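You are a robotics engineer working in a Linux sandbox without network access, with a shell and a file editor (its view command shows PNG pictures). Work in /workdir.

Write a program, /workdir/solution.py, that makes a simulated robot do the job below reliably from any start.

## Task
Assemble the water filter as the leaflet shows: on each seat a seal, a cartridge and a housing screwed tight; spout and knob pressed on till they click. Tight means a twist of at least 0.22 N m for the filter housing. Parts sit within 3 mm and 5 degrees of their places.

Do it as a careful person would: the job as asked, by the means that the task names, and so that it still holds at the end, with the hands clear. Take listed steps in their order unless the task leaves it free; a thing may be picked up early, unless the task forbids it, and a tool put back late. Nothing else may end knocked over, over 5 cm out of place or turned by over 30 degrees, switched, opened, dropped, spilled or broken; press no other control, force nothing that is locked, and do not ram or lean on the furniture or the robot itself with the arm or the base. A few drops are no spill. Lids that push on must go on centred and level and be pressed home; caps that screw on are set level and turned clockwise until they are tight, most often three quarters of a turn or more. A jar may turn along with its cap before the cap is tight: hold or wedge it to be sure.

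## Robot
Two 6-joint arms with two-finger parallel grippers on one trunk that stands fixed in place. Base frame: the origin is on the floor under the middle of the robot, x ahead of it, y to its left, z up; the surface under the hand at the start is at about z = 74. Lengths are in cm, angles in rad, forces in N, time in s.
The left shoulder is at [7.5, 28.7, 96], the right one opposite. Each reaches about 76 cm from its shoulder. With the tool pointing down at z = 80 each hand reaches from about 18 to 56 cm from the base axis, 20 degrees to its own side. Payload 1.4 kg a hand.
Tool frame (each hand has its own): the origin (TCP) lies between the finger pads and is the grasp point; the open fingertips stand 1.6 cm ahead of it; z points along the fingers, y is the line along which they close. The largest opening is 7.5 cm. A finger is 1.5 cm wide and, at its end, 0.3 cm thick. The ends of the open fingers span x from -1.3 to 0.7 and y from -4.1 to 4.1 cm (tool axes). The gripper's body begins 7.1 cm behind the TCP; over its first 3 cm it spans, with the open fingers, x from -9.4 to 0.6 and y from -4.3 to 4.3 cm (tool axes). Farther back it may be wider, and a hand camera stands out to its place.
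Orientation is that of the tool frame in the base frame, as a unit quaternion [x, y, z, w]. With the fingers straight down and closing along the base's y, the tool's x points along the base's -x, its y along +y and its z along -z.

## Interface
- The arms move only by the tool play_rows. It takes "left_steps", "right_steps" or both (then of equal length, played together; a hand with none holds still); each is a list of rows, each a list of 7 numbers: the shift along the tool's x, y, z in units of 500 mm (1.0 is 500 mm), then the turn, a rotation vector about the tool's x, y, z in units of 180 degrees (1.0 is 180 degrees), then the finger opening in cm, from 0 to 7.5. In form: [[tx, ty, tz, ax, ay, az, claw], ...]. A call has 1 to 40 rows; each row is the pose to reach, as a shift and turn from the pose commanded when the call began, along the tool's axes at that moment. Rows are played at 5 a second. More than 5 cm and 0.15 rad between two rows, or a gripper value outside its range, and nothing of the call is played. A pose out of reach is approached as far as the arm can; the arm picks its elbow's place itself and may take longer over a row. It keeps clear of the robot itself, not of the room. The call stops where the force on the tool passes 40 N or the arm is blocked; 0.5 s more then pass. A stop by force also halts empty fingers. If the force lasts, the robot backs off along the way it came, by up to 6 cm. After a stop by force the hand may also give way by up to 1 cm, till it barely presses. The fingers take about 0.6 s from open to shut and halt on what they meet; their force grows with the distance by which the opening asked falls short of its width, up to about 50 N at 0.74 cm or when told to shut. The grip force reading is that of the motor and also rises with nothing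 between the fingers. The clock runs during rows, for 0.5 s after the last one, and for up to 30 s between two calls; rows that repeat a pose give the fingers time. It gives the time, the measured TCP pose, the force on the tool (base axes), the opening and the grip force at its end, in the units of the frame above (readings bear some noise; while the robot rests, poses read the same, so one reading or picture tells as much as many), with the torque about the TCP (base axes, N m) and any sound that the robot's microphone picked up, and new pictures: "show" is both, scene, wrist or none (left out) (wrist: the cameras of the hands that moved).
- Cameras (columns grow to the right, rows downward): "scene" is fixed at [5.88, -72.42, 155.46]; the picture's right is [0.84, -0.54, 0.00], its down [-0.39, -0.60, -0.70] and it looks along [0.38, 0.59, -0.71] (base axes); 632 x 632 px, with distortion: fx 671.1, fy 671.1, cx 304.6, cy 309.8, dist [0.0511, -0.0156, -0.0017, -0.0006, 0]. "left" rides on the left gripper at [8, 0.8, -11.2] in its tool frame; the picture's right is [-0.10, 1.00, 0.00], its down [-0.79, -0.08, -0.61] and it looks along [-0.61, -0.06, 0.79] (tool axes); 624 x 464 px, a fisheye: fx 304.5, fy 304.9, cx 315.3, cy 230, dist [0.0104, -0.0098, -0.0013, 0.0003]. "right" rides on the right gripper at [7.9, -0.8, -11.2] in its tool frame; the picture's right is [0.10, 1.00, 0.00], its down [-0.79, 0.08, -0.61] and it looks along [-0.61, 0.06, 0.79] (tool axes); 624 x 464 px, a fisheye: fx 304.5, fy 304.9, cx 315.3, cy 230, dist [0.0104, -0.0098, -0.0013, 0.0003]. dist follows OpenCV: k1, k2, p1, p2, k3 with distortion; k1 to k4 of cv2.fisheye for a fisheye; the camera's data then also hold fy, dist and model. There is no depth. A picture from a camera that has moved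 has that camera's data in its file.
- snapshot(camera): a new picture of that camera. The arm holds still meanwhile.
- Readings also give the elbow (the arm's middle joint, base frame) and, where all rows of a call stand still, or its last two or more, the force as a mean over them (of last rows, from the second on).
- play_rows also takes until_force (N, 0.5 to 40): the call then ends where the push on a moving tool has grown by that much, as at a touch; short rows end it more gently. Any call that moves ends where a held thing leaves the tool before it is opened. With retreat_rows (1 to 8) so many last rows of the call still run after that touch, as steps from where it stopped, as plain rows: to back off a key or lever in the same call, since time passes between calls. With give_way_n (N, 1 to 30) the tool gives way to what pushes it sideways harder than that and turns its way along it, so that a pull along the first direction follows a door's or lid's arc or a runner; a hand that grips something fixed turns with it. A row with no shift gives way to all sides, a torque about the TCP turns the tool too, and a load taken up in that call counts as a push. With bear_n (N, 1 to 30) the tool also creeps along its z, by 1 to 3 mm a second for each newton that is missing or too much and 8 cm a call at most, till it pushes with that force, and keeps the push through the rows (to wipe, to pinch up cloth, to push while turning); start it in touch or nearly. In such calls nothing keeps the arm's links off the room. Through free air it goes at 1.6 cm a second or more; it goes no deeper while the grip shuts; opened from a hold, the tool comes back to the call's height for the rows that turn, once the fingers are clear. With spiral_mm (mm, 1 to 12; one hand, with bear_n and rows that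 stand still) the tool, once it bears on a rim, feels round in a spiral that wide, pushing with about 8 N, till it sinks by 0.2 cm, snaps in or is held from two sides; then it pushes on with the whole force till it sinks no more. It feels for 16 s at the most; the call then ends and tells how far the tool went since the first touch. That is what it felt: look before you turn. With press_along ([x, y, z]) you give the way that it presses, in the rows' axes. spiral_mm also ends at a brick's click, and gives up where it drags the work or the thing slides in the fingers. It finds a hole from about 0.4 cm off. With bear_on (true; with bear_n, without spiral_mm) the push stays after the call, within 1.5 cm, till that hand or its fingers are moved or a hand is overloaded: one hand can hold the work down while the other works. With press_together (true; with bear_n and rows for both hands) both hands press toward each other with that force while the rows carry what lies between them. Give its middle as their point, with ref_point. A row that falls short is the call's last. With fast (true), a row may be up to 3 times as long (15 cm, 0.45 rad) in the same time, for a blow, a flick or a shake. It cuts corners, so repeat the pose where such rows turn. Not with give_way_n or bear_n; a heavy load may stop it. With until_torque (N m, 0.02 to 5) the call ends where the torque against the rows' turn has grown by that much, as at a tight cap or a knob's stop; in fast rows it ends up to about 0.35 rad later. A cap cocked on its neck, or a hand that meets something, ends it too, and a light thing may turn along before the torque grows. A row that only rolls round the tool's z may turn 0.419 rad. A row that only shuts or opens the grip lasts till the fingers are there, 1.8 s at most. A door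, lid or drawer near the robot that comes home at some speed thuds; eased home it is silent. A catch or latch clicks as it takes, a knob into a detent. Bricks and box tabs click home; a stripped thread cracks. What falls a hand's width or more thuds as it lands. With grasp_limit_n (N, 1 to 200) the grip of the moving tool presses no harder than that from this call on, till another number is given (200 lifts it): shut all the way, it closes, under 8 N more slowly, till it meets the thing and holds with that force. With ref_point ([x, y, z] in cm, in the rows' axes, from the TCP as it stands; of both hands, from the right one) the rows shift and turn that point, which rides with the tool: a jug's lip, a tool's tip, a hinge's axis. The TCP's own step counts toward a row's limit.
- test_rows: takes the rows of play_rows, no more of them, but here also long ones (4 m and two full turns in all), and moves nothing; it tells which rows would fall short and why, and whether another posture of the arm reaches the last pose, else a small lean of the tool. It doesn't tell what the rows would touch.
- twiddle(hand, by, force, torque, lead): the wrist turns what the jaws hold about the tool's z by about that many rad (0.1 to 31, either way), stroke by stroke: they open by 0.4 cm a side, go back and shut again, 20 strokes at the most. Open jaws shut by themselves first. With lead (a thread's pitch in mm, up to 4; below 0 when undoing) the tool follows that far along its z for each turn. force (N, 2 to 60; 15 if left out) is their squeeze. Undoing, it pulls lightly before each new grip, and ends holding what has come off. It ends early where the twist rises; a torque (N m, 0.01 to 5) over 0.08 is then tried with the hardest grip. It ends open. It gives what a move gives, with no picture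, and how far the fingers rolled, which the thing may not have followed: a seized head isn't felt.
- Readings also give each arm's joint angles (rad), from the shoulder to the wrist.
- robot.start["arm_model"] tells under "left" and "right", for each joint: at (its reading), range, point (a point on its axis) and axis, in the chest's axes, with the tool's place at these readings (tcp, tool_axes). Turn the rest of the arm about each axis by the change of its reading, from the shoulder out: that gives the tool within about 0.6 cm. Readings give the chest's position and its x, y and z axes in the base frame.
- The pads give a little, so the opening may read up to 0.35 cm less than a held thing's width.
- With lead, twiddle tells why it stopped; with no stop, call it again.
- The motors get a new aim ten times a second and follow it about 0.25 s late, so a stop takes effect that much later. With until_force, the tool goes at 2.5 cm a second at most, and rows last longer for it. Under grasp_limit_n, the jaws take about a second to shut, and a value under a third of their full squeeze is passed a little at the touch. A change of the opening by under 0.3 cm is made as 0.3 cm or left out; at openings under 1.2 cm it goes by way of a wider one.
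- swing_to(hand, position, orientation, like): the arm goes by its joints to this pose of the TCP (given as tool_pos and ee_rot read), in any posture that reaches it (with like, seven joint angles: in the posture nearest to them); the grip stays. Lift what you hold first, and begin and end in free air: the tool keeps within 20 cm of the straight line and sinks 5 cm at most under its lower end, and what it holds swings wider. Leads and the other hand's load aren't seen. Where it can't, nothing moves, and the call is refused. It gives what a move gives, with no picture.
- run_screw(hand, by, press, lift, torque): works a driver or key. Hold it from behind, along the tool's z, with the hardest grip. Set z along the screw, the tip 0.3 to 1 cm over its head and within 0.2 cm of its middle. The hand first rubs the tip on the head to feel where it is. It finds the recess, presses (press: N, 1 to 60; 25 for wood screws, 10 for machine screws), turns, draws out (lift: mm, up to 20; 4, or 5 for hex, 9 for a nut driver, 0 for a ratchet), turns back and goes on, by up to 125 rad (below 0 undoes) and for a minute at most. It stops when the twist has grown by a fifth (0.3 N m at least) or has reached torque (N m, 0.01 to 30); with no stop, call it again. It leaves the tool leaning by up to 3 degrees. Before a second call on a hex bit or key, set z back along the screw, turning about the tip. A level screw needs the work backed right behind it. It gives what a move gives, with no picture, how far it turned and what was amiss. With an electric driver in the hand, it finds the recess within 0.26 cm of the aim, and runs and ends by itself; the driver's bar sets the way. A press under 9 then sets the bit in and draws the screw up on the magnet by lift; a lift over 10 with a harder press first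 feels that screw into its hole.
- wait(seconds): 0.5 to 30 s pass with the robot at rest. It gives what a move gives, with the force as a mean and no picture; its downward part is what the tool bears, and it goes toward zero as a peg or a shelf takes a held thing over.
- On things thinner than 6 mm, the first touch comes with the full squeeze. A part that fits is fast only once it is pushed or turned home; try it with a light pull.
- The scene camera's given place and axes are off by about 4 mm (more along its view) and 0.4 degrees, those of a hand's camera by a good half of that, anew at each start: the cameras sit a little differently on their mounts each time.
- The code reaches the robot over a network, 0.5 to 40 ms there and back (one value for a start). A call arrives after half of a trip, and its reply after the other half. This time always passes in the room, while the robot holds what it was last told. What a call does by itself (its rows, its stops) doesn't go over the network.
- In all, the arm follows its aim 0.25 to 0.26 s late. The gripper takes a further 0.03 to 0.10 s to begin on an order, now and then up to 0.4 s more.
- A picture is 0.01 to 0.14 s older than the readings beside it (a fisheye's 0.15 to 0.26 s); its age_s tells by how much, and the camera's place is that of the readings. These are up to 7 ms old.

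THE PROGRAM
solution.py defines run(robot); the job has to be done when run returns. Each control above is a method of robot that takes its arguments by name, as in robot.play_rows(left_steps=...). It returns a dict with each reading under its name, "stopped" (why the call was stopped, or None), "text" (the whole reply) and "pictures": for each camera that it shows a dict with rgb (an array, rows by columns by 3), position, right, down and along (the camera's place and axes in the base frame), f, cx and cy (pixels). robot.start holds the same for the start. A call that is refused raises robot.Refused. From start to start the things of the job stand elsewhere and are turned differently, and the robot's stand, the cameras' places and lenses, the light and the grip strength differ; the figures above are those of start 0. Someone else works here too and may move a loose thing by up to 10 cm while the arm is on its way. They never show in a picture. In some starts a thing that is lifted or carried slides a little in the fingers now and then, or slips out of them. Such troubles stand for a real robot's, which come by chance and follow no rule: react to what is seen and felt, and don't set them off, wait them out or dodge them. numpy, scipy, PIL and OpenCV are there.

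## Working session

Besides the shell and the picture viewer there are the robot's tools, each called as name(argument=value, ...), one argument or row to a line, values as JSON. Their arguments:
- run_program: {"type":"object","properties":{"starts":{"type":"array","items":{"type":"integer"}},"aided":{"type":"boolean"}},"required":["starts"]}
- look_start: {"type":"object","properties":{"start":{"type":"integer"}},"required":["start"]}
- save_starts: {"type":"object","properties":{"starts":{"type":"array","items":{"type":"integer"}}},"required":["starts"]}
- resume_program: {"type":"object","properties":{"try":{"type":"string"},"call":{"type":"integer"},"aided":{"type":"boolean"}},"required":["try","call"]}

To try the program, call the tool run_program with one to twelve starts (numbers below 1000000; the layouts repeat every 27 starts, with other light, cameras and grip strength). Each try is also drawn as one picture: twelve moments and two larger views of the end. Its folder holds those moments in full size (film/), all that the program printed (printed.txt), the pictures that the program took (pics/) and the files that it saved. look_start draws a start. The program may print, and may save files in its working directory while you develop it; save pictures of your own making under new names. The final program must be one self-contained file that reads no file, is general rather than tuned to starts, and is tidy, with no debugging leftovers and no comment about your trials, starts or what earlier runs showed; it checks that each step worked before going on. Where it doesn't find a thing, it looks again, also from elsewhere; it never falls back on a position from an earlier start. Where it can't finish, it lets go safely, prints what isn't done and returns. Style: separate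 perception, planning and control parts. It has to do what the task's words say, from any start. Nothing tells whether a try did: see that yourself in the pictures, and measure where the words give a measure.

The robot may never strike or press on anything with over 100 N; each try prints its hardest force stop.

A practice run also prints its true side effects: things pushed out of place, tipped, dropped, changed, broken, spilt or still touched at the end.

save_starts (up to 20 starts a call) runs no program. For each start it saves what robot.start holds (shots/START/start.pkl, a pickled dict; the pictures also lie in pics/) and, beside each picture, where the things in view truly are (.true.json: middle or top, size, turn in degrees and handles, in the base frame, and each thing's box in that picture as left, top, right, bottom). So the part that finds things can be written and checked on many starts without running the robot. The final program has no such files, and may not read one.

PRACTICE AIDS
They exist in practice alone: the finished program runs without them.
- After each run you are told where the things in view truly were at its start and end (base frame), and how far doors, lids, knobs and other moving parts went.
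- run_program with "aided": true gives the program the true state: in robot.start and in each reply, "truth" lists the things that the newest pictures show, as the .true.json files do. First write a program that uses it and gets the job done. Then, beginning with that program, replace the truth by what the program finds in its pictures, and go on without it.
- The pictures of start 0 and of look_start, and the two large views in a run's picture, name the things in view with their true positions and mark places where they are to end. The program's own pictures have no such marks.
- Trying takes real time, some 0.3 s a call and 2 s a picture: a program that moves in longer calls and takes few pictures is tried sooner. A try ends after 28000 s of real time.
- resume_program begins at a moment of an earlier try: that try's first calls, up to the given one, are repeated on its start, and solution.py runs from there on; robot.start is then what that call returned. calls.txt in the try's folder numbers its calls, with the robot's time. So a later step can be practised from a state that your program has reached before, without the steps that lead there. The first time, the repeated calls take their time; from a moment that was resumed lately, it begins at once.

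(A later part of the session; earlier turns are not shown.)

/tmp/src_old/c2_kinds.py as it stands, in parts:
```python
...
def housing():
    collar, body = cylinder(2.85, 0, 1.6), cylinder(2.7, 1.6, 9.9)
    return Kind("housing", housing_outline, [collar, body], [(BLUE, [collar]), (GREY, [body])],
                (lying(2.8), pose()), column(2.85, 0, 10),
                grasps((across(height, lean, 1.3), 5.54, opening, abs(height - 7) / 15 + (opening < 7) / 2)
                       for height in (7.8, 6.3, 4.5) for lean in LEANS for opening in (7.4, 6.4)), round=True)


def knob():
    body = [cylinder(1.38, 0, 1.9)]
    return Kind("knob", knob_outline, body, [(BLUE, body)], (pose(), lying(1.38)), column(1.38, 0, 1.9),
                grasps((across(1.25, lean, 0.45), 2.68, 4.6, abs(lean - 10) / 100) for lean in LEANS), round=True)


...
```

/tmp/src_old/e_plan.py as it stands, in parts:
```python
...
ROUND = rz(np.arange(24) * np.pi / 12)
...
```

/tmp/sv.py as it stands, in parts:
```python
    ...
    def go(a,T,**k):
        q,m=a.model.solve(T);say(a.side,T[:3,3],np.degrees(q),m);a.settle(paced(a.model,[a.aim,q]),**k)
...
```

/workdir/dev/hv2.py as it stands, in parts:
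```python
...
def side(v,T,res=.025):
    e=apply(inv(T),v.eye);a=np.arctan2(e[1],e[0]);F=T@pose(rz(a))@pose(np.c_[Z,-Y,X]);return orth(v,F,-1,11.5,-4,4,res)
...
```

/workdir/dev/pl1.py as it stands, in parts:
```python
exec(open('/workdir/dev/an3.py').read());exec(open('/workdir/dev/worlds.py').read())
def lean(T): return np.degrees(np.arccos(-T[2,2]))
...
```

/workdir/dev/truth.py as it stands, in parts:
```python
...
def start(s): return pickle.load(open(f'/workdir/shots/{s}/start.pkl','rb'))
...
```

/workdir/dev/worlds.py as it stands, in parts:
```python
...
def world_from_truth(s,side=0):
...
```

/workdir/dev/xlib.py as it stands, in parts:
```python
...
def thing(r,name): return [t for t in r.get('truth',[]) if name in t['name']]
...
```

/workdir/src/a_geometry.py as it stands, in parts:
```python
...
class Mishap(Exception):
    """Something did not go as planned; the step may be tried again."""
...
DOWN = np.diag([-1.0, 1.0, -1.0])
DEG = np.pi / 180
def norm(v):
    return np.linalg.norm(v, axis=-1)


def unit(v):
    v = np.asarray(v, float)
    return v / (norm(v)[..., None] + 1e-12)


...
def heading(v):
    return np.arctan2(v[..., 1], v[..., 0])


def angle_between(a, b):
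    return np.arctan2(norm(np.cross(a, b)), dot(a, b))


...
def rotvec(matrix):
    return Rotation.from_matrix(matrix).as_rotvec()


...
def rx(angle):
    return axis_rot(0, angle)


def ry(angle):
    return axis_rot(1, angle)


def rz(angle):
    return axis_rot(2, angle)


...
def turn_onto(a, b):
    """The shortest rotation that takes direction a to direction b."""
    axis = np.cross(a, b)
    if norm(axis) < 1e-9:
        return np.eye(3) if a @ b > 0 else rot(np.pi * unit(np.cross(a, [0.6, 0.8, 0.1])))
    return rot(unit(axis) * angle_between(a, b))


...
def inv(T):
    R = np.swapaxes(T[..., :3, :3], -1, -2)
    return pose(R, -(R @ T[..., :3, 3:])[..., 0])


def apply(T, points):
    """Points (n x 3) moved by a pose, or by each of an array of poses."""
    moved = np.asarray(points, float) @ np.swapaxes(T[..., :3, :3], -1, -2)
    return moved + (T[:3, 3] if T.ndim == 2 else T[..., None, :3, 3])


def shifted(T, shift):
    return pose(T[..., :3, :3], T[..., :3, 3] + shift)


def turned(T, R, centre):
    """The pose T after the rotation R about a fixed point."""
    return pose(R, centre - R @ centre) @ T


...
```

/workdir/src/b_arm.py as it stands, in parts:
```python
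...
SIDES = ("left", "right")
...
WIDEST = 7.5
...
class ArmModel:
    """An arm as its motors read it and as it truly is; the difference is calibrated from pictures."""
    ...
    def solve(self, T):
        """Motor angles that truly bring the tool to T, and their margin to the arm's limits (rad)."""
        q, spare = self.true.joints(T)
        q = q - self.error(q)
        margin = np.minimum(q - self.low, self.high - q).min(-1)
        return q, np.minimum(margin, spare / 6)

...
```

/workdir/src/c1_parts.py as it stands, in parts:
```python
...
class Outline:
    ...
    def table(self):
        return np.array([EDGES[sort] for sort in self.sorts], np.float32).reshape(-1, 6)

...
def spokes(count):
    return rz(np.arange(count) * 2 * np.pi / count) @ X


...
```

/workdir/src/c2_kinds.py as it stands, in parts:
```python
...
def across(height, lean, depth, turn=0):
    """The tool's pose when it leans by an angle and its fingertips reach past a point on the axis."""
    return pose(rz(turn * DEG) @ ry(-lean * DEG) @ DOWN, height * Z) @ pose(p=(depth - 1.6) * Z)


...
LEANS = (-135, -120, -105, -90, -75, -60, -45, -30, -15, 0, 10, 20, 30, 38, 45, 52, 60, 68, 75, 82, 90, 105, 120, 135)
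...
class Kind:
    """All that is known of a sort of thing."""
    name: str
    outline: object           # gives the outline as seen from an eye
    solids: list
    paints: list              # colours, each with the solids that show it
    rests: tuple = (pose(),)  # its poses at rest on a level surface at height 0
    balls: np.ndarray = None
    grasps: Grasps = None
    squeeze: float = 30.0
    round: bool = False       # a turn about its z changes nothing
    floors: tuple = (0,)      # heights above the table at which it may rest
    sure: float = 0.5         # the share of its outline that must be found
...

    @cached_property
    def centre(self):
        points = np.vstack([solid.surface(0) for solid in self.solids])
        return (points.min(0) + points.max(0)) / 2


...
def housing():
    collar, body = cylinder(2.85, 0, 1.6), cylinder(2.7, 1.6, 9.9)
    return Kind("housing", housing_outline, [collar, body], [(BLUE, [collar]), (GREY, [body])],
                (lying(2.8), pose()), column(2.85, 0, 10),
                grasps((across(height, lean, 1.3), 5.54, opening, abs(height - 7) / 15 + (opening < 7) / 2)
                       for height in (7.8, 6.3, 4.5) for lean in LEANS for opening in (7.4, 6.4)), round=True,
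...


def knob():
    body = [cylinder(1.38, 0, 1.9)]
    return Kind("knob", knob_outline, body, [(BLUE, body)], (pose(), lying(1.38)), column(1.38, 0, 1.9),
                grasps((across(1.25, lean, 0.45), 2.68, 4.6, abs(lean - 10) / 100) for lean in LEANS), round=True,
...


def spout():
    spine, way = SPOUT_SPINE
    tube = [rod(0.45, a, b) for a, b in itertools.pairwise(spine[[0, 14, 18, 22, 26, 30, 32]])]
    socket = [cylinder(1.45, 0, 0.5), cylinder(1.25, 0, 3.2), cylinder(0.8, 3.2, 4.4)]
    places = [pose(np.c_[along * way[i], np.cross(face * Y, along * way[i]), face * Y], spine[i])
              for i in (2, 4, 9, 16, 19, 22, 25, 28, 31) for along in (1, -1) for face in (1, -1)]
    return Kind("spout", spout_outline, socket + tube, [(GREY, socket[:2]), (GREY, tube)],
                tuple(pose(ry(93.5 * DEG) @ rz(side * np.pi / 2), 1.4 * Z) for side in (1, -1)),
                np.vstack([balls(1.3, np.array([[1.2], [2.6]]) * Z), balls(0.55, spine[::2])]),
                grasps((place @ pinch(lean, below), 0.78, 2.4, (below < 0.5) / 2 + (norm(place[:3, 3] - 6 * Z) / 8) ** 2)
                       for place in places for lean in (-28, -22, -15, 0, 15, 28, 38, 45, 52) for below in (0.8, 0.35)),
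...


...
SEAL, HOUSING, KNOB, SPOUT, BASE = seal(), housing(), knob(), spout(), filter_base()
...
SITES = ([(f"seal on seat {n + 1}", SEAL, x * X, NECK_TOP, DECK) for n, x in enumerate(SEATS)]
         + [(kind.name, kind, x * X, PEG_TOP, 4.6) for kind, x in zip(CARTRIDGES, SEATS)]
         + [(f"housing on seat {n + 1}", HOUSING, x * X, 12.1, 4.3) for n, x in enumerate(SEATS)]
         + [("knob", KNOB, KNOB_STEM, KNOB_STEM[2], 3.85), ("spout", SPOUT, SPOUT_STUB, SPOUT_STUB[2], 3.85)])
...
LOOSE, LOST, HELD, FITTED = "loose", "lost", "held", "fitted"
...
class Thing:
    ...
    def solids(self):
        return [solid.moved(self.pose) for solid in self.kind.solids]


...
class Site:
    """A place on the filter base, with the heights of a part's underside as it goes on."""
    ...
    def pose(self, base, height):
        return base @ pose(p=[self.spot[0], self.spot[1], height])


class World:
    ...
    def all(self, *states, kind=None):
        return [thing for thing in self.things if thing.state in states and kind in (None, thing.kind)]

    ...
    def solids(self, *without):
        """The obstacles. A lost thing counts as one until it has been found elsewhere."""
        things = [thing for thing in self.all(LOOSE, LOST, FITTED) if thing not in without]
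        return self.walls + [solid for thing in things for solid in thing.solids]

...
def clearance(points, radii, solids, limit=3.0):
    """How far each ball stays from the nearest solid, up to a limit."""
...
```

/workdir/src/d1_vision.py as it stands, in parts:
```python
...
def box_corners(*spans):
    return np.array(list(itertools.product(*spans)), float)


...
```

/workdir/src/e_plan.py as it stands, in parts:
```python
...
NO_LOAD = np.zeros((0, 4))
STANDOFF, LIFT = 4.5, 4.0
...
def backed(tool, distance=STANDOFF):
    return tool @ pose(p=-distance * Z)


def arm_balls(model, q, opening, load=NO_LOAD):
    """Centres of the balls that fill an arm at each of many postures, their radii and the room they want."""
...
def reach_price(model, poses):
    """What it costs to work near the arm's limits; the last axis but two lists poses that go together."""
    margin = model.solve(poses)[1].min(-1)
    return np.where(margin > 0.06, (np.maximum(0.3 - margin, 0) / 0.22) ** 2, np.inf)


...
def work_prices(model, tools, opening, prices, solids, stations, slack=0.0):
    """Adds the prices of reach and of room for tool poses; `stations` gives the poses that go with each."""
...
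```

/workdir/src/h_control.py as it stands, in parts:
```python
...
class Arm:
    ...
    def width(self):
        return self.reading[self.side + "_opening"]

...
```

```bash
cd /workdir && wc -l src/*
cat > src/f_paths.py <<'E'


# ======================================================================================
# Planning: where to look from, how to get there and how to turn a part on its site
# ======================================================================================

VIEW_TURNS = (ROUND[:, None, None] @ ry(-np.radians([0, 15, 30, 45, 58]))[:, None] @ DOWN
              @ rz(np.radians([0, -45, 45, -90, 90]))).reshape(-1, 3, 3)
EXITS = box_corners((0, 5), (0, 4, 9, 15, 24), (0, 8, 18))      # back along the fingers, up, in toward the shoulder
CRUISE = TABLE + 11.5     # no loose thing is as tall as this, seen or not
STROKE_STEP = 5 * DEG


def viewpoint(eye, bearing, dip):
    """The pose of a hand's camera that looks down by an angle; its pictures are upside down."""
    return pose(rz(bearing) @ ry(dip) @ np.array([Y, Z, X]).T, eye)


def plan_view(model, target, distance, like, solids, screens, load=NO_LOAD, unlike=()):
    """The price and the tool's pose for a clear look at a point: near one posture, and away from earlier eyes."""
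    tools = np.concatenate([backed(pose(VIEW_TURNS, target), distance * k) for k in (1, 1.4)])
    prices = reach_price(model, tools[:, None])
    tools, prices = tools[np.isfinite(prices)], prices[np.isfinite(prices)]
    if not len(tools):
        return np.inf, None
    q, eyes = model.solve(tools)[0], (tools @ model.mount)[:, :3, 3]
    points, radii, _ = arm_balls(model, q, WIDEST, load)
    room = clearance(points, radii, solids, 3).min(1)
    low = np.maximum(CRUISE - (points[..., 2] - radii).min(1), 0)
    marks = target + 2 * np.vstack([spokes(4), Z])
    rays = marks[:, None] + np.linspace(0.1, 0.8, 12)[:, None] * (eyes[:, None, None] - marks[:, None])
    screened = (clearance(rays, 0, screens, 0.1).min(-1) < 0).mean(-1)
    sight = eyes - target
    prices += (np.where(room > 1, 3 - room, np.inf) + 0.3 * low + 4 * screened + 0.05 * norm(sight)
               + 5 * np.maximum(0.62 - unit(sight)[:, 2], 0) + 0.6 * norm(q - like))
    for eye in unlike:
        prices += 5 * np.maximum(1 - angle_between(sight, eye - target) / (45 * DEG), 0)
    return prices.min(), tools[prices.argmin()]


def sweep_prices(model, starts, ends, opening, load, solids):
    """For straight moves of the joints: the price of each, and the least room on it."""
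    q = starts[:, None] + np.linspace(0, 1, 15)[:, None] * (ends - starts)[:, None]
    points, radii, _ = arm_balls(model, q, opening, load)
    room = clearance(points, radii, solids, 3)
    steps = np.diff(points, axis=1)
    crowded = 30 * (1 - np.minimum(room[:, 1:], room[:, :-1]) / 3) ** 2
    low = 3 * np.clip((CRUISE - (points[:, 1:, :, 2] + points[:, :-1, :, 2]) / 2 + radii) / 3, 0, 1)
    prices = norm(steps).mean(-1) + (norm(steps) * crowded).max(-1) + (norm(steps[..., :2]) * low).max(-1)
    return prices.sum(1), room.min((1, 2))


def exits(model, q):
    """Postures that lead up and out of the clutter round a posture."""
    tool = model.tool(q)
    inward = unit((model.true.origin - tool[:3, 3]) * [1, 1, 0])
    postures, margin = model.solve(shifted(tool, EXITS[1:] @ [-tool[:3, 2], Z, inward]))
    raised = q - np.outer([0, 0.2, 0.45], np.eye(6)[1])
    return np.vstack([raised, postures[margin > 0.05]])


def plan_transit(model, start, goal, opening, load, solids):
    """Postures that lead from one posture to another, above and round all that is known."""
    sweep = partial(sweep_prices, model, opening=opening, load=load, solids=solids)
    ways = [exits(model, end) for end in (start, goal)]
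    (out, out_room), (into, in_room) = [sweep(np.tile(way[0], (len(way), 1)), way) for way in ways]
    if in_room[0] < -0.5:
        raise Mishap("there is no room for the hand")
    places = [model.tool(way)[:, :3, 3] for way in ways]
    bounds = out[:, None] + into + 0.8 * norm(places[0][:, None] - places[1])
    order = np.argsort(bounds, None)
    best, least = None, np.inf
    for batch in np.array_split(order, 1 + len(order) // 30):
        i, j = np.unravel_index(batch, bounds.shape)
        if bounds[i[0], j[0]] > least:
            break
        prices, room = sweep(ways[0][i], ways[1][j])
        room = np.min([room, out_room[i], in_room[j]], 0)
        prices = np.where(room > min(0.4, out_room[0], in_room[0]) - 0.4, prices + out[i] + into[j], np.inf)
        if prices.min() < least:
            best, least = (i[prices.argmin()], j[prices.argmin()]), prices.min()
    if best is None:
        raise Mishap("there is no free way for the arm")
    return [start] + [ways[k][i] for k, i in enumerate(best) if i] + [goal]


def paced(model, postures, step=4.0, turn=0.135):
    """Rows that lead through postures, slowing down at each."""
    rows = []
    for a, b in itertools.pairwise(postures):
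        fine = np.linspace(0, 1, 41)
        tools = model.nominal.tool(a + fine[:, None] * (b - a))
        moves = inv(tools[:-1]) @ tools[1:]
        effort = np.maximum(norm(moves[:, :3, 3]) / step, norm(rotvec(moves[:, :3, :3])) / turn)
        effort = np.r_[0, np.cumsum(np.maximum(effort, abs(b - a).max() / 40 / 0.2) + 1e-6)]
        pace = np.r_[0.5, np.ones(int(effort[-1])), 0.5]
        rows += list(a + np.interp(np.cumsum(pace) / pace.sum() * effort[-1], effort, fine)[:, None] * (b - a))
    return rows


def aligned(tool, grip, goal):
    """The pose near a tool's pose that puts the held part's axis and origin on those of a goal."""
    held = tool @ grip
    tool = turned(tool, turn_onto(held[:3, 2], goal[:3, 2]), held[:3, 3])
    return shifted(tool, goal[:3, 3] - held[:3, 3])


def hooking(tool, grip, neck_top, pull, height):
    """The tool's pose with a seal's far side hanging over a neck, pulled toward the fingers by some way."""
    held = tool @ grip
    out = tool[:3, 1] * np.sign(tool[:3, 1] @ (tool[:3, 3] - held[:3, 3]))
    out, up = unit(out * [1, 1, 0]), neck_top[:3, 2]
    tool = aligned(tool, grip, pose(turn_onto(Z, unit(up - 0.19 * out)), neck_top[:3, 3] + pull * out))
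    lowest = np.vstack([apply(tool, box_corners((-0.65, 0.65), (0,), (1.6,))), (tool @ grip)[:3, 3] + 2.6 * out + 0.5 * up])
    return shifted(tool, (height - ((lowest - neck_top[:3, 3]) @ up).min()) * up)


@dataclass
class Stroke:
    """One turn of a part on its site, from gripping it to letting go."""
    price: float
    side: str
    tools: np.ndarray
    width: float
    opening: float


def plan_stroke(model, thing, angle, solids):
    """A stroke that turns a part about its axis by as much of an angle as the arm can, or None."""
    grasps, way = thing.kind.turning, np.copysign(STROKE_STEP, angle)
    tools = thing.pose @ pose(rz(np.arange(72) * way))[:, None] @ grasps.poses
    prices = work_prices(model, tools, grasps.opening, grasps.price, solids, lambda T: T[:, None])
    ends = prices + work_prices(model, tools, grasps.opening, np.where(np.isfinite(prices), 0, np.inf), solids,
                                lambda T: np.stack([backed(T, STANDOFF / 2), backed(T)], 1))
    starts = ends.copy()
    if thing.kind is SPOUT:
        starts[np.cos(np.arange(72) * way) < -0.1] = np.inf
    wanted = min(int(np.ceil(abs(angle) / STROKE_STEP)), 44)
    best, worst = None, prices
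    for steps in range(wanted + 1):
        worst = np.maximum(worst, np.roll(prices, -steps, 0))
        total = worst + (starts + np.roll(ends, -steps, 0)) / 4 + 4 * np.log((wanted + 0.2) / (steps + 0.2))
        i, g = np.unravel_index(total.argmin(), total.shape)
        if total[i, g] < (best.price if best else np.inf) and (steps or not wanted):
            turns = i * way + np.linspace(0, np.sign(angle) * min(abs(angle), steps * STROKE_STEP), steps + 1)
            best = Stroke(total[i, g], model.side, thing.pose @ pose(rz(turns)) @ grasps.poses[g],
                          grasps.width[g], grasps.opening[g])
    return best


def plan_nudge(model, seat, low_side, solids):
    """The price and two poses of the shut fingers that push the low side of a hanging seal in to its neck."""
    turns = rz(heading(low_side)) @ ROUND[:, None] @ ry(-np.radians([0, 10, 20, 30, 38, 45, 52])) @ DOWN
    turns = turns.reshape(-1, 3, 3)
    reach = abs(low_side @ turns) @ [0.65, 0.4, 0]
    tips = seat + (SEAL_OUTER + 0.25 + reach)[:, None] * low_side + (0.3 + 0.65 * abs(turns[:, 2, :1])) * Z
    tools = backed(pose(turns, tips), 1.6)

    def passes(T):
        out = shifted(T, 1.6 * low_side)
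        return np.stack([T, out, shifted(out, 3 * Z)], 1)

    prices = work_prices(model, tools, 0, 2 * (1 - abs(low_side @ turns)[:, 1]) - turns[:, 2, 0], solids, passes, 0.1)
    return prices.min(), passes(tools[[prices.argmin()]])[0]
E
python - <<'E'
p='/workdir/src/c2_kinds.py';s=open(p).read()
s=s.replace('''    sure: float = 0.5         # the share of its outline that must be found
''','''    sure: float = 0.5         # the share of its outline that must be found
    turning: Grasps = None    # ways to turn or press it on its site
''')
s=s.replace('''for lean in LEANS for opening in (7.4, 6.4)), round=True)''','''for lean in LEANS for opening in (7.4, 6.4)), round=True,
                turning=grasps((across(height, lean, 1.3), 5.54, opening, 7.4 - opening + (height < 7.5) / 4)
                               for height in (7.6, 6.8) for lean in (0, 10, 20, 30, 38, 45, 52, 60)
                               for opening in (7.4, 6.8)))''')
s=s.replace('''abs(lean - 10) / 100) for lean in LEANS), round=True)''','''abs(lean - 10) / 100) for lean in LEANS), round=True,
                turning=grasps((across(1.25, lean, 0.45), 2.68, 4.6, lean / 40) for lean in (0, 10, 20, 30, 38, 45, 52)))''')
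s=s.replace('''squeeze=200, floors=(0, 1), sure=0.3)''','''squeeze=200, floors=(0, 1), sure=0.3,
                turning=grasps((across(height, lean, 1.0), 0.78, 3.0, (lean - 62) / 30 + (height > 6) / 3)
                               for height in (5.3, 6.3) for lean in (63, 68, 75)))''')
open(p,'w').write(s)
E
cat > dev/pl3.py <<'E'
exec(open('/workdir/dev/an3.py').read());exec(open('/workdir/dev/worlds.py').read())
def lean(T): return np.degrees(np.arccos(-T[2,2]))
for s in range(27):
    st=start(s);models={k:ArmModel(st,k) for k in SIDES};w=world_from_truth(s);sites=[Site(*r) for r in SITES];o=[];t0=time.process_time()
    def put(site):
        t=w.all(LOOSE,kind=site.kind);t=t[0] if t else Thing(site.kind,pose());t.pose=site.pose(w.base.pose,site.rest);t.state=FITTED;return t
    def show(t,a):
        r=[x for x in (plan_stroke(models[k],t,a,w.solids(t)) for k in SIDES) if x]
        if not r: o.append('FAIL');return
        b=min(r,key=lambda x:x.price);o.append('%s%.0f:%d/%.1f(%.1f)'%(b.side[0],lean(b.tools[0]),5*len(b.tools)-5,b.opening,b.price));return b
    for site in sites[:6]: put(site)
    for i in (7,6,8): show(put(sites[i]),-20)
    show(put(sites[9]),0);t=put(sites[10]);g=heading(w.base.pose[:3,0]);t.pose=pose(rz(100*DEG),t.pose[:3,3]);o.append('|')
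    for _ in range(4):
        e=g-heading(t.pose[:3,0]);b=show(t,e)
        if not b or abs(e)<.01: break
        t.pose=b.tools[-1]@inv(b.tools[0])@t.pose
    print(s,'t%.1f'%(time.process_time()-t0),*o,flush=True)
E
python dev/pl3.py
```

```text
  141 src/a_geometry.py
  137 src/b_arm.py
  199 src/c1_parts.py
  281 src/c2_kinds.py
  201 src/d1_vision.py
  298 src/d2_find.py
   81 src/d3_follow.py
  199 src/e_plan.py
   94 src/h_control.py
 1631 total
0 t0.2 r60:135/7.4(1.9) l38:145/7.4(1.8) r30:110/7.4(3.4) r0:0/4.6(0.8) | r63:60/3.0(4.4) r63:60/3.0(2.6) r63:45/3.0(0.1) r63:5/3.0(0.1)
1 t0.1 r60:140/7.4(2.0) l20:135/7.4(2.4) r30:140/7.4(2.5) r0:0/4.6(0.0) | r63:85/3.0(3.3) r63:85/3.0(0.8) r63:15/3.0(0.1) r63:5/3.0(0.1)
2 t0.2 r10:195/7.4(1.1) l10:210/7.4(0.4) r10:205/7.4(0.3) r0:0/4.6(0.0) | r63:95/3.0(2.9) r63:95/3.0(0.1) l63:5/3.0(0.1)
3 t0.1 r60:85/7.4(3.9) r60:75/7.4(4.7) l60:90/7.4(3.6) l45:0/4.6(1.7) | l63:5/3.0(0.1) l63:5/3.0(0.1)
4 t0.2 r52:145/7.4(1.7) l30:140/7.4(2.4) r10:180/7.4(1.4) r0:0/4.6(0.0) | r63:95/3.0(3.1) r63:95/3.0(0.4) r63:5/3.0(0.1) r63:0/3.0(0.1)
5 t0.1 l60:125/7.4(2.3) l60:100/7.4(3.3) r60:100/7.4(3.2) r0:0/4.6(0.2) | r63:90/3.0(3.1) r63:90/3.0(0.6) r63:15/3.0(0.1) r63:5/3.0(0.1)
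6 t0.2 r38:155/7.4(1.5) l20:150/7.4(1.8) r10:205/7.4(0.4) r0:0/4.6(0.0) | r63:90/3.0(3.2) r63:90/3.0(0.7) r63:15/3.0(0.1) r63:5/3.0(0.1)
7 t0.1 l52:145/7.4(1.7) l20:145/7.4(2.0) r60:100/7.4(3.1) r30:0/4.6(1.1) | r63:95/3.0(3.0) r63:95/3.0(0.2) l63:0/3.0(0.1)
8 t0.1 r60:110/7.4(2.8) r60:95/7.4(3.3) l60:85/7.4(3.8) l45:0/4.6(1.7) | l63:15/3.0(0.1) l63:0/3.0(0.1)
9 t0.2 r38:155/7.4(1.5) l20:140/7.4(2.1) r10:205/7.4(0.5) r0:0/4.6(0.0) | r63:90/3.0(3.1) r63:90/3.0(0.7) r63:15/3.0(0.1) r63:0/3.0(0.1)
10 t0.1 l52:140/7.4(1.8) l20:165/7.4(1.5) r60:100/7.4(3.1) r0:0/4.6(0.0) | r63:85/3.0(3.1) r63:85/3.0(0.7) r63:15/3.0(0.1) r63:5/3.0(0.1)
11 t0.1 l60:135/7.4(2.0) l20:145/7.4(2.0) r60:90/7.4(3.6) r0:0/4.6(0.8) | r63:75/3.0(3.5) r63:75/3.0(1.4) r63:30/3.0(0.1) r63:5/3.0(0.1)
12 t0.2 l0:215/7.4(0.1) l10:205/7.4(0.3) l10:205/7.4(0.9) r0:0/4.6(0.0) | r63:110/3.0(2.3) r63:85/3.0(0.1) l63:5/3.0(0.1)
13 t0.2 l38:155/7.4(1.5) l10:205/7.4(0.6) r20:160/7.4(1.6) r0:0/4.6(0.0) | r63:110/3.0(2.6) r63:85/3.0(0.1) l63:5/3.0(0.1)
14 t0.2 l0:215/7.4(0.3) l10:205/7.4(0.3) r10:210/7.4(0.3) r0:0/4.6(0.0) | r63:100/3.0(2.7) r63:95/3.0(0.1) l63:5/3.0(0.1)
15 t0.2 l0:215/7.4(0.1) l10:210/7.4(0.3) l10:205/7.4(0.8) r0:0/4.6(0.0) | r63:110/3.0(2.4) r63:85/3.0(0.1) l63:0/3.0(0.1)
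16 t0.2 l0:220/7.4(0.5) l10:205/7.4(0.3) l20:145/7.4(2.0) r0:0/4.6(0.0) | r63:110/3.0(2.5) r63:80/3.0(0.1) l63:0/3.0(0.1)
17 t0.1 l52:145/7.4(1.8) l20:140/7.4(2.1) r60:120/7.4(2.4) r0:0/4.6(0.0) | r63:115/3.0(2.5) r63:85/3.0(0.1) l63:5/3.0(0.1)
18 t0.1 l60:105/7.4(2.9) l60:85/7.4(3.8) r60:75/7.4(4.3) r38:0/4.6(1.4) | r63:75/3.0(4.1) r63:75/3.0(2.1) r63:40/3.0(0.1) r63:5/3.0(0.1)
19 t0.2 l0:220/7.4(0.1) l10:205/7.4(0.3) l10:210/7.4(0.5) l0:0/4.6(0.0) | r63:115/3.0(2.1) r63:80/3.0(0.1) l63:5/3.0(0.1)
20 t0.2 r10:205/7.4(0.6) l20:165/7.4(1.5) r10:205/7.4(0.3) r0:0/4.6(0.0) | r63:95/3.0(3.1) r63:95/3.0(0.6) r63:10/3.0(0.1) r63:0/3.0(0.1)
21 t0.2 r45:150/7.4(1.6) l10:195/7.4(1.1) r10:205/7.4(0.5) r0:0/4.6(0.0) | r63:95/3.0(3.0) r63:95/3.0(0.3) r63:5/3.0(0.1) r63:5/3.0(0.1)
22 t0.1 l52:145/7.4(1.8) l30:135/7.4(2.5) r52:115/7.4(2.6) r0:0/4.6(0.0) | r63:110/3.0(2.5) r63:95/3.0(0.1) l63:5/3.0(0.1)
23 t0.1 r60:125/7.4(2.3) r52:95/7.4(3.3) l60:95/7.4(3.3) l38:0/4.6(1.6) | l63:15/3.0(0.1) l63:0/3.0(0.1)
24 t0.2 l52:145/7.4(1.7) l20:145/7.4(1.9) r20:135/7.4(2.2) r0:0/4.6(0.0) | r63:110/3.0(2.5) r63:95/3.0(0.1) l63:5/3.0(0.1)
25 t0.1 l60:135/7.4(2.0) r60:85/7.4(3.8) l20:140/7.4(2.2) l0:0/4.6(0.1) | l63:5/3.0(0.1) l63:5/3.0(0.1)
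26 t0.2 l0:215/7.4(0.1) l10:210/7.4(0.3) r10:205/7.4(0.9) r0:0/4.6(0.0) | r63:110/3.0(2.4) r63:85/3.0(0.1) l63:5/3.0(0.1)
```

```bash
cd /workdir; ls -la . src dev; wc -l src/*; cat src/a_geometry.py src/b_arm.py
```

```text
.:
total 84
drwxr-xr-x  9 agent agent  4096 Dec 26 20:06 .
drwxr-xr-x 22 root  root   4096 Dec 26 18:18 ..
drwxr-xr-x  3 agent agent  4096 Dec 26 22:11 dev
-rw-r--r--  1 agent agent   789 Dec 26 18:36 kin0.py
-rw-r--r--  1 agent agent   827 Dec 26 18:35 mont.py
drwxr-xr-x  2 agent agent  4096 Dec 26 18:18 pics
drwxr-xr-x 38 agent agent  4096 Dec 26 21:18 runs
drwxr-xr-x 42 agent agent  4096 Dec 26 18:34 shots
-rw-r--r--  1 agent agent   118 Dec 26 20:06 show.sh
-rw-r--r--  1 agent agent 16870 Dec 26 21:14 solution.py
drwxr-xr-x  2 agent agent  4096 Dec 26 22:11 src
drwxr-xr-x  3 agent agent  4096 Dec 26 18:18 start0
-rw-r--r--  1 agent agent  1079 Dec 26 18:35 truth.py
drwxr-xr-x  2 agent agent  4096 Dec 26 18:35 v
-rw-r--r--  1 agent agent    92 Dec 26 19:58 xb.sh

dev:
total 476
drwxr-xr-x 3 agent agent   4096 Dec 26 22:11 .
drwxr-xr-x 9 agent agent   4096 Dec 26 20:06 ..
drwxr-xr-x 2 agent agent   4096 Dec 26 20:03 __pycache__
-rw-r--r-- 1 agent agent    860 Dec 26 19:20 an.py
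-rw-r--r-- 1 agent agent   2712 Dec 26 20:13 an2.py
-rw-r--r-- 1 agent agent   1512 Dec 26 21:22 an3.py
-rw-r--r-- 1 agent agent   2413 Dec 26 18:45 ba0.py
-rw-r--r-- 1 agent agent   1866 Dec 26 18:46 ba1.py
-rw-r--r-- 1 agent agent    585 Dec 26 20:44 bl.py
-rw-r--r-- 1 agent agent 203377 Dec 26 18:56 cal1.pkl
-rw-r--r-- 1 agent agent   1126 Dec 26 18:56 cal1.py
-rw-r--r-- 1 agent agent   1861 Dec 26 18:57 cal2.py
-rw-r--r-- 1 agent agent   1927 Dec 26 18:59 cal3.py
-rw-r--r-- 1 agent agent   1752 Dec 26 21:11 col.py
-rw-r--r-- 1 agent agent    551 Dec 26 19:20 crop.py
-rw-r--r-- 1 agent agent   2972 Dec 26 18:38 ctl0.py
-rw-r--r-- 1 agent agent   2248 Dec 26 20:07 dims.py
-rw-r--r-- 1 agent agent   6354 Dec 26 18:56 edge0.py
-rw-r--r-- 1 agent agent   1759 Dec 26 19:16 fake.py
-rw-r--r-- 1 agent agent   2314 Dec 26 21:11 fing.py
-rw-r--r-- 1 agent agent    768 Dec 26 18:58 fr1.py
-rw-r--r-- 1 agent agent    771 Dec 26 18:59 gv.py
-rw-r--r-- 1 agent agent    712 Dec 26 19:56 hv.py
-rw-r--r-- 1 agent agent    965 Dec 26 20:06 hv2.py
-rw-r--r-- 1 agent agent    472 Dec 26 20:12 hv3.py
-rw-r--r-- 1 agent agent   2030 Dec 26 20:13 hv4.py
-rw-r--r-- 1 agent agent    766 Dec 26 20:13 hv5.py
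-rw-r--r-- 1 agent agent    701 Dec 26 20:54 hv6.py
-rw-r--r-- 1 agent agent    239 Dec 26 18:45 io0.py
-rw-r--r-- 1 agent agent   2301 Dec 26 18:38 kin.py
-rw-r--r-- 1 agent agent    892 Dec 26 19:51 lay.py
-rw-r--r-- 1 agent agent    827 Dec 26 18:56 mont.py
-rw-r--r-- 1 agent agent    828 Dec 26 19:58 p1.py
-rw-r--r-- 1 agent agent   1188 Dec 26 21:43 pl1.py
-rw-r--r-- 1 agent agent   1040 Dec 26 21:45 pl2.py
-rw-r--r-- 1 agent agent   1170 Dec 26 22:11 pl3.py
-rw-r--r-- 1 agent agent   1113 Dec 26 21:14 rec.py
-rw-r--r-- 1 agent agent   1007 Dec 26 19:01 st1.py
-rw-r--r-- 1 agent agent   1155 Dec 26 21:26 sv1.py
-rw-r--r-- 1 agent agent   1450 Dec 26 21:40 sv2.py
-rw-r--r-- 1 agent agent   1563 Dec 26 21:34 sv3.py
-rw-r--r-- 1 agent agent   1079 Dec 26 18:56 truth.py
-rw-r--r-- 1 agent agent    829 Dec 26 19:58 tw.py
-rw-r--r-- 1 agent agent   1409 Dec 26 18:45 vis0.py
-rw-r--r-- 1 agent agent   1380 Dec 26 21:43 worlds.py
-rw-r--r-- 1 agent agent   1063 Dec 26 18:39 x1.py
-rw-r--r-- 1 agent agent   1632 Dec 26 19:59 x10.py
-rw-r--r-- 1 agent agent   1171 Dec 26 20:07 x11.py
-rw-r--r-- 1 agent agent    805 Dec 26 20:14 x12.py
-rw-r--r-- 1 agent agent    833 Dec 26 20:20 x13.py
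-rw-r--r-- 1 agent agent   1960 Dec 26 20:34 x14.py
-rw-r--r-- 1 agent agent   1526 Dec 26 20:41 x15.py
-rw-r--r-- 1 agent agent   1048 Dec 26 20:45 x16.py
-rw-r--r-- 1 agent agent    688 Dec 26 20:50 x17.py
-rw-r--r-- 1 agent agent   1867 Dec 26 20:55 x18.py
-rw-r--r-- 1 agent agent   1260 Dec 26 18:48 x2.py
-rw-r--r-- 1 agent agent   1704 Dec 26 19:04 x3.py
-rw-r--r-- 1 agent agent   1304 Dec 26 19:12 x4.py
-rw-r--r-- 1 agent agent    931 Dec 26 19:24 x5.py
-rw-r--r-- 1 agent agent   1212 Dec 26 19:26 x6.py
-rw-r--r-- 1 agent agent    836 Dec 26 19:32 x7.py
-rw-r--r-- 1 agent agent   1912 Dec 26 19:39 x8.py
-rw-r--r-- 1 agent agent   3463 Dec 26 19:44 x9.py
-rw-r--r-- 1 agent agent   8965 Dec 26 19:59 xlib.py
-rw-r--r-- 1 agent agent   7664 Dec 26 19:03 xvis.py
-rw-r--r-- 1 agent agent    632 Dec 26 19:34 zoom.py

src:
total 116
drwxr-xr-x 2 agent agent  4096 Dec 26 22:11 .
drwxr-xr-x 9 agent agent  4096 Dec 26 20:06 ..
-rw-r--r-- 1 agent agent  3703 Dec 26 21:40 a_geometry.py
-rw-r--r-- 1 agent agent  6259 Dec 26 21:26 b_arm.py
-rw-r--r-- 1 agent agent  8746 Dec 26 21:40 c1_parts.py
-rw-r--r-- 1 agent agent 13393 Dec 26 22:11 c2_kinds.py
-rw-r--r-- 1 agent agent 10706 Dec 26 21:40 d1_vision.py
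-rw-r--r-- 1 agent agent 15059 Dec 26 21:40 d2_find.py
-rw-r--r-- 1 agent agent  4199 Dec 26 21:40 d3_follow.py
-rw-r--r-- 1 agent agent  9604 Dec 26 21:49 e_plan.py
-rw-r--r-- 1 agent agent  8628 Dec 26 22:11 f_paths.py
-rw-r--r-- 1 agent agent  4191 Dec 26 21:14 h_control.py
  141 src/a_geometry.py
  137 src/b_arm.py
  199 src/c1_parts.py
  288 src/c2_kinds.py
  201 src/d1_vision.py
  298 src/d2_find.py
   81 src/d3_follow.py
  199 src/e_plan.py
  164 src/f_paths.py
   94 src/h_control.py
 1802 total
"""Assembles the water filter: three seals, three cartridges, three housings, knob and spout.

The program has five parts: geometry, models (parts and arms), perception, planning and control,
followed by the task that ties them together. Lengths are in cm, angles in rad, forces in N.
"""
import itertools
from dataclasses import dataclass
from functools import cached_property, partial

import cv2
import numpy as np
from scipy.ndimage import gaussian_filter1d
from scipy.spatial.transform import Rotation

cv2.setNumThreads(1)


class Mishap(Exception):
    """Something did not go as planned; the step may be tried again."""


# ======================================================================================
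# Geometry
# ======================================================================================

X, Y, Z = np.eye(3)
DOWN = np.diag([-1.0, 1.0, -1.0])
DEG = np.pi / 180


def norm(v):
    return np.linalg.norm(v, axis=-1)


def unit(v):
    v = np.asarray(v, float)
    return v / (norm(v)[..., None] + 1e-12)


def dot(a, b):
    return (a * b).sum(-1)


def wrap(angle):
    return (angle + np.pi) % (2 * np.pi) - np.pi


def heading(v):
    return np.arctan2(v[..., 1], v[..., 0])


def angle_between(a, b):
    return np.arctan2(norm(np.cross(a, b)), dot(a, b))


def rot(vector):
    return Rotation.from_rotvec(vector).as_matrix()


def rotvec(matrix):
    return Rotation.from_matrix(matrix).as_rotvec()


def axis_rot(axis, angle):
    """Rotation matrices about coordinate axis 0, 1 or 2, for an array of angles."""
    c, s = np.cos(angle), np.sin(angle)
    i, j = (axis + 1) % 3, (axis + 2) % 3
    R = np.zeros(np.shape(angle) + (3, 3))
    R[..., axis, axis] = 1
    R[..., i, i], R[..., i, j], R[..., j, i], R[..., j, j] = c, -s, s, c
    return R


def rx(angle):
    return axis_rot(0, angle)


def ry(angle):
    return axis_rot(1, angle)


def rz(angle):
    return axis_rot(2, angle)


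ROUND = rz(np.arange(24) * np.pi / 12)


def turn_onto(a, b):
    """The shortest rotation that takes direction a to direction b."""
    axis = np.cross(a, b)
    if norm(axis) < 1e-9:
        return np.eye(3) if a @ b > 0 else rot(np.pi * unit(np.cross(a, [0.6, 0.8, 0.1])))
    return rot(unit(axis) * angle_between(a, b))


def pose(R=np.eye(3), p=(0, 0, 0)):
    R, p = np.asarray(R, float), np.asarray(p, float)
    T = np.zeros(np.broadcast_shapes(R.shape[:-2], p.shape[:-1]) + (4, 4))
    T[..., :3, :3], T[..., :3, 3], T[..., 3, 3] = R, p, 1
    return T


def inv(T):
    R = np.swapaxes(T[..., :3, :3], -1, -2)
    return pose(R, -(R @ T[..., :3, 3:])[..., 0])


def apply(T, points):
    """Points (n x 3) moved by a pose, or by each of an array of poses."""
    moved = np.asarray(points, float) @ np.swapaxes(T[..., :3, :3], -1, -2)
    return moved + (T[:3, 3] if T.ndim == 2 else T[..., None, :3, 3])


def shifted(T, shift):
    return pose(T[..., :3, :3], T[..., :3, 3] + shift)


def turned(T, R, centre):
    """The pose T after the rotation R about a fixed point."""
    return pose(R, centre - R @ centre) @ T


def gap(A, B):
    """Distance and angle between two poses."""
    return norm(A[:3, 3] - B[:3, 3]), norm(rotvec(A[:3, :3].T @ B[:3, :3]))


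def between(A, B, steps):
    """Evenly spaced poses from A (left out) to B."""
    t = np.arange(1, steps + 1)[:, None] / steps
    turn = rot(t * rotvec(B[:3, :3] @ A[:3, :3].T))
    return pose(turn @ A[:3, :3], A[:3, 3] + t * (B[:3, 3] - A[:3, 3]))


def gauss_newton(residual, x, rounds=4):
    for _ in range(rounds):
        r = residual(x)
        J = np.array([(residual(x + 1e-5 * e) - r) / 1e-5 for e in np.eye(len(x))]).T
        x = x - np.linalg.lstsq(J, r, rcond=None)[0]
    return x


# ======================================================================================
# Model of an arm
# ======================================================================================

SIDES = ("left", "right")
JOINT_AXES = (2, 1, 1, 1, 0, 2)
STIFFNESS = np.array([80.0, 80, 80, 10, 10, 10])                 # N m / rad
DEAD_BAND = np.array([0.17, 0.45, 0.45, 0.3, 0.28, 0.28]) * DEG  # joint friction over stiffness
WIDEST = 7.5
WRIST_TO_TCP = np.array([-4.4, 0, -16.63])


class Chain:
    """Closed-form kinematics. At zero the upper arm is upright, the forearm level, the tool down."""

    def __init__(self, origin, stretch=np.zeros(4)):
        self.origin = np.asarray(origin, float)
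        self.shoulder, self.upper, self.fore, self.wrist = np.array([2, 26.4, 24.5, 7.4]) + stretch

    def frames(self, q):
        """The frames of the six links and of the tool."""
        q = np.asarray(q, float)
        links = (0 * X, self.shoulder * X, self.upper * Z, self.fore * X + 6 * Z, -self.wrist * Z, 0 * X)
        R, p, frames = np.eye(3), self.origin, []
        for j, link in enumerate(links):
            p = p + R @ link
            R = R @ axis_rot(JOINT_AXES[j], q[..., j])
            frames.append(pose(R, p))
        return frames + [pose(R @ DOWN, p + R @ WRIST_TO_TCP)]

    def tool(self, q):
        return self.frames(q)[-1]

    def joints(self, T):
        """Joint angles for tool poses, and the reach (cm) that is left over."""
        R = T[..., :3, :3] @ DOWN
        w = T[..., :3, 3] - R @ WRIST_TO_TCP - self.origin
        pan = np.arctan2(w[..., 1], w[..., 0])
        R = rz(-pan) @ R
        pitch = np.arctan2(R[..., 0, 2], R[..., 2, 2])
        yaw = np.arcsin(np.clip(-R[..., 1, 2], -1, 1))
        roll = np.arctan2(R[..., 1, 0], R[..., 1, 1])
        x = np.hypot(w[..., 0], w[..., 1]) - self.shoulder + self.wrist * np.sin(pitch)
        z = w[..., 2] + self.wrist * np.cos(pitch)
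        a, b, d = self.upper, np.hypot(self.fore, 6), np.hypot(x, z)
        bend = np.arccos(np.clip((d * d - a * a - b * b) / (2 * a * b), -1, 1))
        shoulder = np.arctan2(x, z) - np.arctan2(b * np.sin(bend), a + b * np.cos(bend))
        elbow = bend - np.arctan2(self.fore, 6)
        return np.stack([pan, shoulder, elbow, pitch - shoulder - elbow, yaw, roll], -1), a + b - d

    def jacobian(self, q, point):
        """Speed (m) of a point on the tool and turn of the tool, for each joint."""
        frames = self.frames(q)
        axes = np.array([frames[j][:3, JOINT_AXES[j]] for j in range(6)])
        levers = np.array([point - frames[j][:3, 3] for j in range(6)]) / 100
        return np.c_[np.cross(axes, levers), axes].T


class ArmModel:
    """An arm as its motors read it and as it truly is; the difference is calibrated from pictures."""

    # joint offsets, sag of shoulder and wrist, place of the arm, link lengths, camera mount
    PRIOR = np.r_[np.zeros(6), 0.5 * DEG, 0.5 * DEG, np.zeros(13)]
    SPREAD = np.r_[np.array([2, 1.5, 1.5, 3, 3, 3, 0.4, 0.3]) * DEG, 0.3, 0.3, 0.3,
                   [0.12] * 4, [0.2 * DEG] * 3, [0.05] * 3]

    def __init__(self, start, side):
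        used = [0, 1, 3, 4, 5, 6]
        self.side, self.used = side, used
        self.sign = np.array([-1.0, 1, 1, 1, 1, 1] if side == "left" else [1.0, 1, 1, 1, -1, -1])
        self.zero = np.array([0, 0, 1, 1, 1, 0]) * np.pi / 2
        limits = (np.array(start["arm_model"][side]["range"])[used] - self.zero[:, None]) * self.sign[:, None]
        self.low, self.high = limits.min(1), limits.max(1)
        self.nominal = Chain(np.array(start["arm_model"][side]["point"][0]) * [1, 1, 0] + start["chest position"])
        self.mount = inv(self.read_pose(start)) @ camera_pose(start["pictures"][side])
        self.sightings = []       # motor angles, the filter base's pose in the camera's frame, its weight
        self.set_parameters(self.PRIOR)

    def set_parameters(self, x):
        self.parameters = x
        self.true = Chain(self.nominal.origin + x[8:11], x[11:15])

    def error(self, q):
        """How far the true joint angles lie from the motors' readings."""
        x = self.parameters
        e = np.broadcast_to(x[:6], q.shape).copy()
        e[..., 1] += x[6] * np.sin(q[..., 1])
        e[..., 3] -= x[7] * np.sin(q[..., 1] + q[..., 2] + q[..., 3])
        return e

    def read_joints(self, reading):
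        return (np.array(reading[self.side + "_joint angles"])[self.used] - self.zero) * self.sign

    def read_pose(self, reading):
        """The tool's pose as the motors have it."""
        return pose(self.nominal.tool(self.read_joints(reading))[:3, :3], reading[self.side + "_tool_pos"])

    def motor_state(self, reading):
        """Motor angles, refined by the tool's position, which is read more finely than they are."""
        q = self.read_joints(reading)
        T = self.nominal.tool(q)
        J = self.nominal.jacobian(q, T[:3, 3])[:3]
        miss = (np.array(reading[self.side + "_tool_pos"]) - T[:3, 3]) / 100
        return q + J.T @ np.linalg.solve(J @ J.T + 0.02 * np.eye(3), miss)

    def frames(self, q):
        return self.true.frames(q + self.error(q))

    def tool(self, q):
        return self.frames(q)[-1]

    def solve(self, T):
        """Motor angles that truly bring the tool to T, and their margin to the arm's limits (rad)."""
        q, spare = self.true.joints(T)
        q = q - self.error(q)
        margin = np.minimum(q - self.low, self.high - q).min(-1)
        return q, np.minimum(margin, spare / 6)

    def camera(self, q):
        x = self.parameters
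        return self.tool(q) @ self.mount @ pose(rot(x[15:18]), x[18:21])

    def misses(self, base):
        """How far each sighting puts the filter base from where it is, measured by that sighting's noise."""
        if not self.sightings:
            return np.zeros((0, 6))
        q, seen, weight = map(np.array, zip(*self.sightings))
        seen = self.camera(q) @ seen
        e = np.c_[rotvec(seen[:, :3, :3] @ base[:3, :3].T), seen[:, :3, 3] - base[:3, 3]]
        return (weight @ e[..., None])[..., 0]


def camera_pose(picture):
    u, _, v = np.linalg.svd(np.c_[picture["right"], picture["down"], picture["along"]])
    return pose(u @ v, picture["position"])
```

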